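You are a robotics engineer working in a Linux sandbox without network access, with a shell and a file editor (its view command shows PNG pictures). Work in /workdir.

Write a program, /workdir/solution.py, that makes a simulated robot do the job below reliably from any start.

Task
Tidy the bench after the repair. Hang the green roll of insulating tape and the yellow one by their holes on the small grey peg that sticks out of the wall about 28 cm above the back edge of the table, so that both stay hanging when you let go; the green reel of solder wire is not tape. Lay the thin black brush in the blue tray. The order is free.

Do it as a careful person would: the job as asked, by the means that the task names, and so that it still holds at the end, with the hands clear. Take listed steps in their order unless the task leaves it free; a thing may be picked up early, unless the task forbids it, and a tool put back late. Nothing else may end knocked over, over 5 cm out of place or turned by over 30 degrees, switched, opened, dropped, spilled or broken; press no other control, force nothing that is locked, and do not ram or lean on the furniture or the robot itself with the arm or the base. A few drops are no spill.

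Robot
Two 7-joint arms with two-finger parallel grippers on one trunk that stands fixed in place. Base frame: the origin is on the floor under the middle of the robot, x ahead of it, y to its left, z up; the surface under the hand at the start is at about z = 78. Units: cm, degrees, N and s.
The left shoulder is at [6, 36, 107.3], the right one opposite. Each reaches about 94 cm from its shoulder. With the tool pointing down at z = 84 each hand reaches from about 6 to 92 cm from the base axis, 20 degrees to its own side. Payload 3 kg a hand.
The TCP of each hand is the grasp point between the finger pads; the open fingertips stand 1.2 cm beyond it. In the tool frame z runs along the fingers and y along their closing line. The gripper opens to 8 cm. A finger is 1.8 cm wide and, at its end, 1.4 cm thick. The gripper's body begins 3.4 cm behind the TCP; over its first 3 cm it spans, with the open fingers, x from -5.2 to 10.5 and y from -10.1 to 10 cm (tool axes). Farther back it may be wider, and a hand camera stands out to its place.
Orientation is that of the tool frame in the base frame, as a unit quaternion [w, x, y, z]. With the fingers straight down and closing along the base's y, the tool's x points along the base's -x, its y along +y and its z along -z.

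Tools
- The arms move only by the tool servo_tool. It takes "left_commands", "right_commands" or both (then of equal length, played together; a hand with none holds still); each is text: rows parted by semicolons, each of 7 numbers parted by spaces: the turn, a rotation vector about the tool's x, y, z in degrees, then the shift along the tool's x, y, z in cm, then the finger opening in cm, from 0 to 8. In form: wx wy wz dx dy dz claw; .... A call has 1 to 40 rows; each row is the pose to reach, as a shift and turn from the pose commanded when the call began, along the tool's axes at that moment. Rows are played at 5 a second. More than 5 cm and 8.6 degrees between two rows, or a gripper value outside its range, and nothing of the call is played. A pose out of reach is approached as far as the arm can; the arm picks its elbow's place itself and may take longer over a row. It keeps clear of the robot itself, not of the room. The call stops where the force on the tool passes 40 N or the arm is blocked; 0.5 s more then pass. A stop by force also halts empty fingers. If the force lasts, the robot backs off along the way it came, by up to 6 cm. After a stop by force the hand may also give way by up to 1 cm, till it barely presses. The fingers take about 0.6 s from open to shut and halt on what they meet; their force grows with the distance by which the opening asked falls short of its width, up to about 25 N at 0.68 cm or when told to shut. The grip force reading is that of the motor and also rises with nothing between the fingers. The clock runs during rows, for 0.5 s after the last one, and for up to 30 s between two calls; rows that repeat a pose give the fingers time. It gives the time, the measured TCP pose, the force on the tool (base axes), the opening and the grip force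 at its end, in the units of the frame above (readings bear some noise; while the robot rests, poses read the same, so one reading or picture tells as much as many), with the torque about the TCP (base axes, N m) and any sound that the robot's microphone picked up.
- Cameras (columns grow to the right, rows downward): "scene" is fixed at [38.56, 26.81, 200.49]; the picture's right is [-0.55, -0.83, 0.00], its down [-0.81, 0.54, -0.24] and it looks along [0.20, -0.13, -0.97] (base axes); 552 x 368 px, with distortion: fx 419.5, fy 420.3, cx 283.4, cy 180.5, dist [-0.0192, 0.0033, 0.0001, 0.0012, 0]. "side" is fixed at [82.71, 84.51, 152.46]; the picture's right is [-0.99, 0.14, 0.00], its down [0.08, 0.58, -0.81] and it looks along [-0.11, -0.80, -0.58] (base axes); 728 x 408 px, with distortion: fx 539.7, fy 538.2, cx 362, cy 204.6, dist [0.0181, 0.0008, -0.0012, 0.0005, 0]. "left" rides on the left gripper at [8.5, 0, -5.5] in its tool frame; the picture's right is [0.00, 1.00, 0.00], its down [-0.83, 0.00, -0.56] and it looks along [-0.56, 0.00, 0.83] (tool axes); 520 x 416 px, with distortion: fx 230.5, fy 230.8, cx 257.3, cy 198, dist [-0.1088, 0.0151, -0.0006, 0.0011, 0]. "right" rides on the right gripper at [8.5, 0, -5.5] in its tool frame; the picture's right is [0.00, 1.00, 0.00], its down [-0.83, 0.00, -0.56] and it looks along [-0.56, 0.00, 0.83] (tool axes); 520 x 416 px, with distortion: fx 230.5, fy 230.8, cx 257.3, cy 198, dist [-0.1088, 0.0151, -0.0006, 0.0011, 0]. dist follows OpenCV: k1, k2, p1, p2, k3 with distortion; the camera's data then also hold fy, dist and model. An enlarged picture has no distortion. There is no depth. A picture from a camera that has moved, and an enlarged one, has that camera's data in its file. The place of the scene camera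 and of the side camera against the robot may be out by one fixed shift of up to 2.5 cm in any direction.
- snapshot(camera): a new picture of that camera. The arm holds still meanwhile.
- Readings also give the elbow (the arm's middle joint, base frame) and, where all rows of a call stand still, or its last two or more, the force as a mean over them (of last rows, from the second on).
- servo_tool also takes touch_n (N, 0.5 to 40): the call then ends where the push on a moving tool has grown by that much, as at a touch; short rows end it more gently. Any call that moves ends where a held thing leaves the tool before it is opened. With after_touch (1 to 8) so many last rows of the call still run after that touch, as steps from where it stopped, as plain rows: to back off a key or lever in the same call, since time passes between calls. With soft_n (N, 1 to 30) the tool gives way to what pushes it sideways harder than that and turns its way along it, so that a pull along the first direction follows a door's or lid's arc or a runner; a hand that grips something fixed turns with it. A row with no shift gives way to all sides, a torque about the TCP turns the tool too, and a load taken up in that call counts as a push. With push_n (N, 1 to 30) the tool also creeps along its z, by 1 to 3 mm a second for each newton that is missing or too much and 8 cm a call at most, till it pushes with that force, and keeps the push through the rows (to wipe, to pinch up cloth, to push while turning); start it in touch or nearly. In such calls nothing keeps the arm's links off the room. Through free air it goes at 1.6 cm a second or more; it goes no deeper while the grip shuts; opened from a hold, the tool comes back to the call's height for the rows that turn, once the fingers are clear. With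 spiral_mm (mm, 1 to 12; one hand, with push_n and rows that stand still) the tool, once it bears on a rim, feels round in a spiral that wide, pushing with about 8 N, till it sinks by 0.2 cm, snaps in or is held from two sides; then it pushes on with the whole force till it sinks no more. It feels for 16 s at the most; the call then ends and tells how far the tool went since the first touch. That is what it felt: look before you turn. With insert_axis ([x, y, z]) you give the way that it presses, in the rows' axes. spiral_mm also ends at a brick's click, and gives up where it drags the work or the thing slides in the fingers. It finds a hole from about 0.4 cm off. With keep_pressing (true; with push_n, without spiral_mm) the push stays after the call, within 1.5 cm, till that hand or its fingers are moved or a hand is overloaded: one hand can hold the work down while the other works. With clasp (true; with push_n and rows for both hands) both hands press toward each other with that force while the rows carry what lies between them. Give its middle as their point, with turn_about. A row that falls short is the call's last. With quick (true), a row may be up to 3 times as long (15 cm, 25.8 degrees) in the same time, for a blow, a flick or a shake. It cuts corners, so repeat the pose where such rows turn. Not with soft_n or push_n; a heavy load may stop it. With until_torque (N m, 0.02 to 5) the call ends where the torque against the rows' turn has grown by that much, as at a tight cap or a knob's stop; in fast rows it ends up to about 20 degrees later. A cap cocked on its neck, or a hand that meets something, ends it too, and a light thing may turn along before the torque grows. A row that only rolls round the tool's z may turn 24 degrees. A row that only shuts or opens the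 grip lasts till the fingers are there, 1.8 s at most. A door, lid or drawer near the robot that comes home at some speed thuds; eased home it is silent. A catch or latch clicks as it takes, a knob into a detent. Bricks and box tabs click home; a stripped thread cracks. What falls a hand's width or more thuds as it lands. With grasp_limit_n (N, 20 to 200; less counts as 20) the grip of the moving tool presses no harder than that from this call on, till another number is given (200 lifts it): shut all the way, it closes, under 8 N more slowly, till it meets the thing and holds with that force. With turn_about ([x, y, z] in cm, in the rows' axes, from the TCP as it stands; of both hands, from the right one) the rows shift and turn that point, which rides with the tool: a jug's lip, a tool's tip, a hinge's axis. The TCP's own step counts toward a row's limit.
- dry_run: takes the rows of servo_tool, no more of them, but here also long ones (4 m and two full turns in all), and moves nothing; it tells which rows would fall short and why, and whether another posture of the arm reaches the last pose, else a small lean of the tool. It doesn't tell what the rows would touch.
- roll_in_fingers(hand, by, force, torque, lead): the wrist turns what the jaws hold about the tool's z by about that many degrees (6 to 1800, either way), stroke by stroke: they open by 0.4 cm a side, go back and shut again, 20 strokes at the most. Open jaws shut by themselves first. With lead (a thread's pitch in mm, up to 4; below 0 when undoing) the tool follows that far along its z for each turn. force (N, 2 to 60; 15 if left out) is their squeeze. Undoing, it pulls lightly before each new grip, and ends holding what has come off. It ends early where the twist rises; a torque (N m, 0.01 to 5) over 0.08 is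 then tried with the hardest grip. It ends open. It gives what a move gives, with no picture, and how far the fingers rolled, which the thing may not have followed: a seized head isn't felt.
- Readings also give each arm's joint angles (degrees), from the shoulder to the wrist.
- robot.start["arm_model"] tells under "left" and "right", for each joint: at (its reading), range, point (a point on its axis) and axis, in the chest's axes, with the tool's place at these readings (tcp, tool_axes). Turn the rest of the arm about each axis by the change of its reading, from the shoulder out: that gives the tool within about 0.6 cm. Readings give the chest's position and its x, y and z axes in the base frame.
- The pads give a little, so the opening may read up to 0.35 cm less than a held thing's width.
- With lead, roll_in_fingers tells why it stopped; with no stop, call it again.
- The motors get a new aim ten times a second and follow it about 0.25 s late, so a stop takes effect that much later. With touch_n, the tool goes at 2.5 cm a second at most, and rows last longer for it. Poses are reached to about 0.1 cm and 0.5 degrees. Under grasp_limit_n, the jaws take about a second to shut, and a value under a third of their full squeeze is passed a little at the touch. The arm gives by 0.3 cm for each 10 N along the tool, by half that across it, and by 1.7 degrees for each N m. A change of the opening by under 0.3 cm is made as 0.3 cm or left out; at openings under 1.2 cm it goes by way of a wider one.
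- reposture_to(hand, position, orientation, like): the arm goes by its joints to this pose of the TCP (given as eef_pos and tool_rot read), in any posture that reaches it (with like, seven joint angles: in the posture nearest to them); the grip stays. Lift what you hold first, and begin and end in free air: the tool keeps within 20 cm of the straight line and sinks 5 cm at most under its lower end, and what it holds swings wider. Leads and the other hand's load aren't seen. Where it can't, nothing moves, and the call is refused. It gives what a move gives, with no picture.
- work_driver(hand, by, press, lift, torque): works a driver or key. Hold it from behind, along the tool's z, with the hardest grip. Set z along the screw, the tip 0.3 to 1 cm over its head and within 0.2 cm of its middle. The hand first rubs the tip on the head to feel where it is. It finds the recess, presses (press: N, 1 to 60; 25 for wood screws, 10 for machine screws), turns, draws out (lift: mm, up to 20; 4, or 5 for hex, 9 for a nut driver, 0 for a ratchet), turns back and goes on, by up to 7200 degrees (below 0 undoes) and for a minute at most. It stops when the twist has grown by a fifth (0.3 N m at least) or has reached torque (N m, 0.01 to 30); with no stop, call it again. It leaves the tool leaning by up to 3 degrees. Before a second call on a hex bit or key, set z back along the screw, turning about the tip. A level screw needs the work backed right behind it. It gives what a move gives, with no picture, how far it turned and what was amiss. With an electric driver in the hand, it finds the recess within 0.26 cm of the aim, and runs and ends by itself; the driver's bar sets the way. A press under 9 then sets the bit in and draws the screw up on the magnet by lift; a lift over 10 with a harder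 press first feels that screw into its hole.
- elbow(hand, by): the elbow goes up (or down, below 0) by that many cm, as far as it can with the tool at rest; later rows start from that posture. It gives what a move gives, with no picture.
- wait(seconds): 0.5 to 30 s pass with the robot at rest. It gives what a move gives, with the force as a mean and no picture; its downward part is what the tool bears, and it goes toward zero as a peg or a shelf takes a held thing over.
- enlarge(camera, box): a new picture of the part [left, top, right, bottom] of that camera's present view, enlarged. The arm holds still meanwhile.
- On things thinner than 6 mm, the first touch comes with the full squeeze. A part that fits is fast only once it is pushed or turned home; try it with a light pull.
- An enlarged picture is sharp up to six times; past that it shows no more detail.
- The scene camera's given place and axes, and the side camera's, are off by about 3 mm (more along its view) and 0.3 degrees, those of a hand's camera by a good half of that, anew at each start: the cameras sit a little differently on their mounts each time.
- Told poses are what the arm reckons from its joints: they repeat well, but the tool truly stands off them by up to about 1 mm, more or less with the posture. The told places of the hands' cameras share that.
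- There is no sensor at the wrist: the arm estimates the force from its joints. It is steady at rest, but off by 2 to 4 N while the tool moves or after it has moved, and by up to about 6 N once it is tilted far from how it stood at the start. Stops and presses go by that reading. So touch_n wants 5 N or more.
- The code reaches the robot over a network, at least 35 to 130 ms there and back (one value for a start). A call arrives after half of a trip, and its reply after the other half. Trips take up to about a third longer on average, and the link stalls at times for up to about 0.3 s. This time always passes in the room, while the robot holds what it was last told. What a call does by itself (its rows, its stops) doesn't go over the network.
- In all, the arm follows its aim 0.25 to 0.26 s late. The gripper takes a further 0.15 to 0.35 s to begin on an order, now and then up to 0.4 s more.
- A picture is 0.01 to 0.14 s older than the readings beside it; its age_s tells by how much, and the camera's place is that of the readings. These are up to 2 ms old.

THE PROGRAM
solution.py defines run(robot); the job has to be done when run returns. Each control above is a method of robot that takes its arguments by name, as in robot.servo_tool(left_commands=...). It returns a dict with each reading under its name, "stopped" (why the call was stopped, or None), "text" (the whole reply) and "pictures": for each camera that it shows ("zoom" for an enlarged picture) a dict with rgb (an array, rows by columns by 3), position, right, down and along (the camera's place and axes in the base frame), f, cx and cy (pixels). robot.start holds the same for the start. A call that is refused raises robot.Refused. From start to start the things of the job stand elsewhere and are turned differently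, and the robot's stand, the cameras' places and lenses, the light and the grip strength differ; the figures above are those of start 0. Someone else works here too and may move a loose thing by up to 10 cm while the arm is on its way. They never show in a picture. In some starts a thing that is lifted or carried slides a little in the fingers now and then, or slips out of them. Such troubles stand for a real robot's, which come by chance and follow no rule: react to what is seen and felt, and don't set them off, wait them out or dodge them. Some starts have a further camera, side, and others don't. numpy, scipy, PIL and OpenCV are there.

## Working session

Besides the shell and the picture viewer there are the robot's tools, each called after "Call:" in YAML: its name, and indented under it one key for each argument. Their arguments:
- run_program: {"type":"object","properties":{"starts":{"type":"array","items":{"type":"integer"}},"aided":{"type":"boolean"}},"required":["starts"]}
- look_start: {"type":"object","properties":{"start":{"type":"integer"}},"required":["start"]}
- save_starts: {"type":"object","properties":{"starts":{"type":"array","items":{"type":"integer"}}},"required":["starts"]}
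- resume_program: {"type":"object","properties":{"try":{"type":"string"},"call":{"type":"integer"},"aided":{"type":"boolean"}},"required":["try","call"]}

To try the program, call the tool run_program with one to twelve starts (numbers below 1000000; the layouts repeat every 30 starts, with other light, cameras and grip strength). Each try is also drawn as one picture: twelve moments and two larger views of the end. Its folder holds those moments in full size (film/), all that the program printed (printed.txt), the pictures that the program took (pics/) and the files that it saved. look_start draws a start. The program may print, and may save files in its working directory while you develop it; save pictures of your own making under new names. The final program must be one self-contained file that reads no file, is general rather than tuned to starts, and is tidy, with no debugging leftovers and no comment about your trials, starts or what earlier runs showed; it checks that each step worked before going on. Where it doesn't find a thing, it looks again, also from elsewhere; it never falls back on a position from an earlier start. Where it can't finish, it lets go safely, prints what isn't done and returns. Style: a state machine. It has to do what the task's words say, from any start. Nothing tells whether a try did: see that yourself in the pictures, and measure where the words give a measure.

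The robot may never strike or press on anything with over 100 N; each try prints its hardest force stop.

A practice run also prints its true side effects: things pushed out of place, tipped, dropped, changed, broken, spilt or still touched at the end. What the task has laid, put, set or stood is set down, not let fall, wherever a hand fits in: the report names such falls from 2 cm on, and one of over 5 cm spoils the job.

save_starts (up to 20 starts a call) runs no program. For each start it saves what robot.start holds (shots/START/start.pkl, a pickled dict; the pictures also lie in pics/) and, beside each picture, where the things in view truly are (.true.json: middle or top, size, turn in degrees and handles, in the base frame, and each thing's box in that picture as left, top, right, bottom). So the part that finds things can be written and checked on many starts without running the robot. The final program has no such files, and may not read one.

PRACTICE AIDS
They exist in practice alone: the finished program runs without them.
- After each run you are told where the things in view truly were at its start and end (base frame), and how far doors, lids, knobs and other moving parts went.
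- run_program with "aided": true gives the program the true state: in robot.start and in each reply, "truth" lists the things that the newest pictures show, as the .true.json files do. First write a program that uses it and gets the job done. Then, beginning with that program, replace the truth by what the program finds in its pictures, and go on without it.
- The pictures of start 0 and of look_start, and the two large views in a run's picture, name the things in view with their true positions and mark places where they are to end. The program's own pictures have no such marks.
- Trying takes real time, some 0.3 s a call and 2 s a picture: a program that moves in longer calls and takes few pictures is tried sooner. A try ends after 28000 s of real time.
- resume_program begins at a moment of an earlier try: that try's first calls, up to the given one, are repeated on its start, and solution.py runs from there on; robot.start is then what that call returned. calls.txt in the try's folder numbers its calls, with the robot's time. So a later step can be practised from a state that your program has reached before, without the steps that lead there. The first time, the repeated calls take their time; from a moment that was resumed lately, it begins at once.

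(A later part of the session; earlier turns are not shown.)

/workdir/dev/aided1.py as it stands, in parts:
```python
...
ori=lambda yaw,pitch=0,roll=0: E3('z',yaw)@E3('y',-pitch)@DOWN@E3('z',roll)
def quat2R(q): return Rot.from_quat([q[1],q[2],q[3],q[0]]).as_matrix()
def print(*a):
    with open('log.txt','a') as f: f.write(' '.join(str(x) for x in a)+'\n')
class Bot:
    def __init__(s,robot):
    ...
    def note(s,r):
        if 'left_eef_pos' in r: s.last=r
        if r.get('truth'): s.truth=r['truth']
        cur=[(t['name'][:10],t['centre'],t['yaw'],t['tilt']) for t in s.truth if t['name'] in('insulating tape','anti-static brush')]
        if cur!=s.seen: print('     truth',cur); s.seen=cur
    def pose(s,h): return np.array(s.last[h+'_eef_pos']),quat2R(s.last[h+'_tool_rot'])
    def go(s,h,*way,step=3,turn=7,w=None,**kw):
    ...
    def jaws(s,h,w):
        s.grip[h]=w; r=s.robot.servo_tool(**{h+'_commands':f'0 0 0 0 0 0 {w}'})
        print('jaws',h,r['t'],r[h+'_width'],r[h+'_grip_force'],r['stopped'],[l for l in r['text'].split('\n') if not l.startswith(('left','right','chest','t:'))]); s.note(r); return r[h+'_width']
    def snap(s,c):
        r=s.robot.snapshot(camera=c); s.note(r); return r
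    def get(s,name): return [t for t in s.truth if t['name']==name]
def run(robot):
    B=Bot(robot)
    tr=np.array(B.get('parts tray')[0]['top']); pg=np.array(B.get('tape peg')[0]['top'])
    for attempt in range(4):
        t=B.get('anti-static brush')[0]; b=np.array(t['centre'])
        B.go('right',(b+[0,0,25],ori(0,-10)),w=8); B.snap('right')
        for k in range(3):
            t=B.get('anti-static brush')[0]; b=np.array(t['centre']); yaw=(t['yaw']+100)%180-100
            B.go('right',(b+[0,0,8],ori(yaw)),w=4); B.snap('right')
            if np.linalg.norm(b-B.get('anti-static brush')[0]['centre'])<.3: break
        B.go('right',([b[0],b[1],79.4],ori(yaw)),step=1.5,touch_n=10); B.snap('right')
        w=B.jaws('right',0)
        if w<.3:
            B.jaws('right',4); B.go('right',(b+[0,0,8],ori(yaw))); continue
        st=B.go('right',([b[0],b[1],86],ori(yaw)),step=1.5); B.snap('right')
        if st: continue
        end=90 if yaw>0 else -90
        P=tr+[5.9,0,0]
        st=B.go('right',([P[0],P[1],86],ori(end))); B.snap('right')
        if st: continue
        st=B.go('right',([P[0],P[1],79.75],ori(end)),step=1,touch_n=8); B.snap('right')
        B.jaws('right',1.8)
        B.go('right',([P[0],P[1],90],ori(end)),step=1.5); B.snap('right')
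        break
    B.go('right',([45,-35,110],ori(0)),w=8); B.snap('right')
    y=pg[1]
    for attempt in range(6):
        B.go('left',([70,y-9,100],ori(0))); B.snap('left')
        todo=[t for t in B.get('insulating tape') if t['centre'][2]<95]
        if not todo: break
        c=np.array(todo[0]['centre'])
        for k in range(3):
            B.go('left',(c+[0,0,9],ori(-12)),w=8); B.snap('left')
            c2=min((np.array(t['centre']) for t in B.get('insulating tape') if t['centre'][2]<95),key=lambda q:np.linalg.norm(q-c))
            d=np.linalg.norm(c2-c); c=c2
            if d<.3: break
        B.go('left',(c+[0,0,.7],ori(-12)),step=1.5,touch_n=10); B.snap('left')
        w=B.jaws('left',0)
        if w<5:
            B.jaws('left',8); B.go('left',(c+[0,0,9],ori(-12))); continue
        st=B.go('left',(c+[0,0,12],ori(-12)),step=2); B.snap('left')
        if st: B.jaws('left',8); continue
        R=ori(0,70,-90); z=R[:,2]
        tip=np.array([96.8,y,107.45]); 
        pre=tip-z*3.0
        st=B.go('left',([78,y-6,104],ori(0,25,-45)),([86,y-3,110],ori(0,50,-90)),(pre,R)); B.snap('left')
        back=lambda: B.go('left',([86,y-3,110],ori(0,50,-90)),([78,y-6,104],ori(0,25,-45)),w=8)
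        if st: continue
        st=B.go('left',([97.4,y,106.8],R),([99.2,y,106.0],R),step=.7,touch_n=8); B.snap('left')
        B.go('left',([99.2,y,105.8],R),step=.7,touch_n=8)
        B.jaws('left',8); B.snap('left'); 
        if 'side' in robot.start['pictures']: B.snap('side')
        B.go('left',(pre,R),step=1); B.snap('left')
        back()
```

```bash
cd /workdir; grep -h "stopped in" runs/005_start{1,8}/log.txt | sed 's/.*\] stopped/stopped/' | cut -c1-420
cat > dev/hook.py <<'E'


# ---- development hook (not part of the final program) ----
import pickle as _pickle
_inner_run = run
_META = []
_TAG = ['']


def _log(*a):
    with open('log.txt', 'a') as f:
        f.write(' '.join(str(x) for x in a) + '\n')


class _Proxy:
    def __init__(self, robot):
        self._r = robot; self.start = robot.start; self.Refused = robot.Refused; self._seen = None; self._last = robot.start; self._n = 0
        self._truth(robot.start)

    def _truth(self, r):
        cur = [(t['name'][:4], t.get('centre', t.get('top')), t['yaw'], t.get('tilt')) for t in r.get('truth') or [] if t['name'] in ('insulating tape', 'anti-static brush', 'parts tray')]
        if cur and cur != self._seen:
            _log('      truth', ' '.join(f'{n}{c}/{y:.0f}/{t}' for n, c, y, t in cur if not self._seen or (n, c, y, t) not in self._seen)); self._seen = cur

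    def __getattr__(self, name):
        def call(**kw):
            self._n += 1
            try:
                r = getattr(self._r, name)(**kw)
            except self.Refused as e:
                _log(f'  #{self._n}', name, 'REFUSED', e); raise
            if 'left_eef_pos' in r:
                self._last = r
            if name in ('snapshot', 'enlarge'):
                L = self._last
                _META.append(dict(n=self._n, name=name, camera=kw['camera'], tag=_TAG[0], truth=r.get('truth'), **{k: L[k] for k in L if k.endswith(('eef_pos', 'tool_rot', '_width'))}))
                _pickle.dump(_META, open('meta.pkl', 'wb'))
            elif name == 'dry_run':
                if 'every row' not in r['text']: _log(f'  #{self._n} dry', r['text'][:200])
            else:
                for h in ('left', 'right'):
                    if h + '_commands' in kw or kw.get('hand') == h:
                        extra = [l for l in r['text'].split('\n') if not l.startswith(('left', 'right', 'chest', 't:', 'stopped'))]
                        _log(f'  #{self._n}', name[:5], h[0], r['t'], r[h + '_eef_pos'], 'w', r[h + '_width'], [round(a) for a in r[h + '_joint angles']], 'F', r[h + '_force'], (r['stopped'] or '')[:110], *extra)
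            self._truth(r)
            return r
        return call


def run(robot):
    _inner_run(_Proxy(robot))
E
python3 - <<'E'
s=open('/workdir/dev/aided1.py').read()
head=s[:s.index('def run(robot):')].replace("def print(*a):\n    with open('log.txt','a') as f: f.write(' '.join(str(x) for x in a)+'\\n')","def print(*a): pass")
head=head.replace("    def snap(s,c):\n        r=s.robot.snapshot(camera=c); s.note(r); return r","""    def snap(s,c,tag=''):
        _TAG[0]=tag; r=s.robot.snapshot(camera=c); s.note(r); return r
    def zoom(s,cam,P,rad,tag=''):
        pic=s.snap(cam,tag+'_full')['pictures'][cam]
        c=np.array([pic['right'],pic['down'],pic['along']])@(np.array(P)-pic['position'])
        x,y=c[0]/c[2],c[1]/c[2]; g=1+pic['dist'][0]*(x*x+y*y)+pic['dist'][1]*(x*x+y*y)**2
        u=pic['f']*x*g+pic['cx']; v=pic['f']*y*g+pic['cy']; half=max(rad*pic['f']/c[2],40); _TAG[0]=tag
        H,W=pic['rgb'].shape[:2]
        s.robot.enlarge(camera=cam,box=[max(0,int(u-half)),max(0,int(v-half)),min(W,int(u+half)),min(H,int(v+half))])""")
body='''def run(robot):
    B=Bot(robot)
    tr=np.array(B.get('parts tray')[0]['top']); pg=np.array(B.get('tape peg')[0]['top']); y=pg[1]; F=np.array([104.6,y,106.05])
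    B.go('right',([42,-25,115],ori(0,-15)))
    B.go('left',([72,38,120],ori(0,28))); B.snap('left','wall0')
    B.go('left',([72,22,120],ori(0,28))); B.snap('left','wall1')
    for i,(d,o) in enumerate([((-16,0,12),(0,35,-45)),((-12,0,3),(0,62,-90)),((-19,-4,3),(0,50,-90)),((-21,-2,-1),(0,45,-20))]):
        B.go('left',(F+d,ori(*o))); B.zoom('left',F+[-4,0,.5],6,f'peg{i}')
    for attempt in range(8):
        B.go('left',([68,22,104],ori(0))); B.snap('left','rolls')
        todo=[t for t in B.get('insulating tape') if t['centre'][2]<95]
        if not todo or todo[0]['tilt'] not in range(-10,11) and todo[0]['tilt']<170 or todo[0]['centre'][0]>83: break
        c=np.array(todo[0]['centre'])
        if attempt==0 or abs(c[0]-66.5)>.5:
          for i,d in enumerate([(0,0),(0,6),(-5,0),(0,-6),(4,0)]):
            B.go('left',([c[0]+d[0],c[1]+d[1],102],ori(0))); B.zoom('left',c,13,f'st{i}')
        B.go('left',(c+[0,0,9],ori(-12)),w=8); B.snap('left','hover')
        B.go('left',(c+[0,0,.7],ori(-12)),step=1.5,touch_n=10); B.snap('left','low')
        if min(np.linalg.norm(c-t['centre']) for t in B.get('insulating tape'))>.5:
            B.go('left',(c+[0,0,9],ori(-12))); continue
        w=B.jaws('left',0)
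        st=B.go('left',(c+[0,0,10],ori(-12)),step=2); B.snap('left','lifted')
        if st: B.jaws('left',8); continue
        R=ori(0,70,-90); z=R[:,2]
        tip=np.array([96.8,y,107.45]); 
        pre=tip-z*3.0
        st=B.go('left',([78,y-4,103],ori(0,25,-45)),([86,y-2,109],ori(0,50,-90)),(pre,R)); B.snap('left','pre')
        back=lambda: B.go('left',([86,y-3,110],ori(0,50,-90)),([78,y-6,104],ori(0,25,-45)),w=8)
        if st:
            if B.pose('left')[0][0]>84: back()
            B.jaws('left',8); continue
        st=B.go('left',([97.4,y,106.8],R),([99.2,y,105.9],R),step=.7,touch_n=8); B.snap('left','threaded')
        B.jaws('left',8); B.snap('left','opened')
        B.go('left',(pre,R),step=1); B.snap('left','hung')
        back()
    B.go('left',([55,50,115],ori(0)))
    B.zoom('side',[55,50,121],16,'hand') if 'side' in robot.start['pictures'] and 0 else 0
    for attempt in range(4):
        B.go('right',([38,-12,112],ori(0,-15)),w=8); B.snap('right','front')
        if attempt==0:
            B.go('right',(tr+[6,0,30],ori(0,-15))); B.zoom('right',tr,17,'tray')
        t=B.get('anti-static brush')[0]; b=np.array(t['centre'])
        B.go('right',(b+[0,0,22],ori(0,-10))); B.zoom('right',b,12,'brush')
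        az=np.degrees(np.arctan2(b[1]+36,b[0]-6)); yaw=(t['yaw']-az-20+90)%180-90+az+20
        B.go('right',(b+[0,0,14],ori(yaw/2)),(b+[0,0,8],ori(yaw)),w=4); B.snap('right','bhover')
        B.go('right',([b[0],b[1],79.4],ori(yaw)),step=1.5,touch_n=10); B.snap('right','blow')
        if np.linalg.norm(b-B.get('anti-static brush')[0]['centre'])>.3:
            B.go('right',(b+[0,0,8],ori(yaw)),(b+[0,0,14],ori(yaw/2))); continue
        w=B.jaws('right',0)
        st=B.go('right',([b[0],b[1],85],ori(yaw)),step=1.5); B.snap('right','blifted')
        if st: continue
        P=tr+[5.9,0,0]
        st=B.go('right',([P[0],P[1],85],ori(90))); B.snap('right','bover')
        if st: continue
        st=B.go('right',([P[0],P[1],79.75],ori(90)),step=1,touch_n=8); B.snap('right','bdown')
        B.jaws('right',1.8)
        B.go('right',([P[0],P[1],90],ori(90)),step=1.5); B.snap('right','blaid')
        B.go('right',(tr+[6,0,30],ori(0,-15)),w=8); B.zoom('right',tr,17,'traydone')
        break
'''
open('/workdir/solution.py','w').write(head+body+open('/workdir/dev/hook.py').read())
E
cp solution.py dev/aided2.py
```

```text
stopped in row 7 (right hand): the force on the tool changed by as much as was asked; the commanded pose now lies on the row's line, as far along as the tool got ["stopped in row 7 (right hand): the force on the tool changed by as much as was asked; the commanded pose now lies on the row's line, as far along as the tool got"]
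stopped in row 1 (left hand): the held thing left the tool; the commanded pose is now the measured one ['heard: thud', 'stopped in row 1 (left hand): the held thing left the tool; the commanded pose is now the measured one']
stopped in row 6 (left hand): the held thing left the tool; the commanded pose is now the measured one ['stopped in row 6 (left hand): the held thing left the tool; the commanded pose is now the measured one']
stopped in row 7 (right hand): the force on the tool changed by as much as was asked; the commanded pose now lies on the row's line, as far along as the tool got ["stopped in row 7 (right hand): the force on the tool changed by as much as was asked; the commanded pose now lies on the row's line, as far along as the tool got"]
stopped in row 5 (left hand): the held thing left the tool; the commanded pose is now the measured one ['heard: thud', 'stopped in row 5 (left hand): the held thing left the tool; the commanded pose is now the measured one']
```

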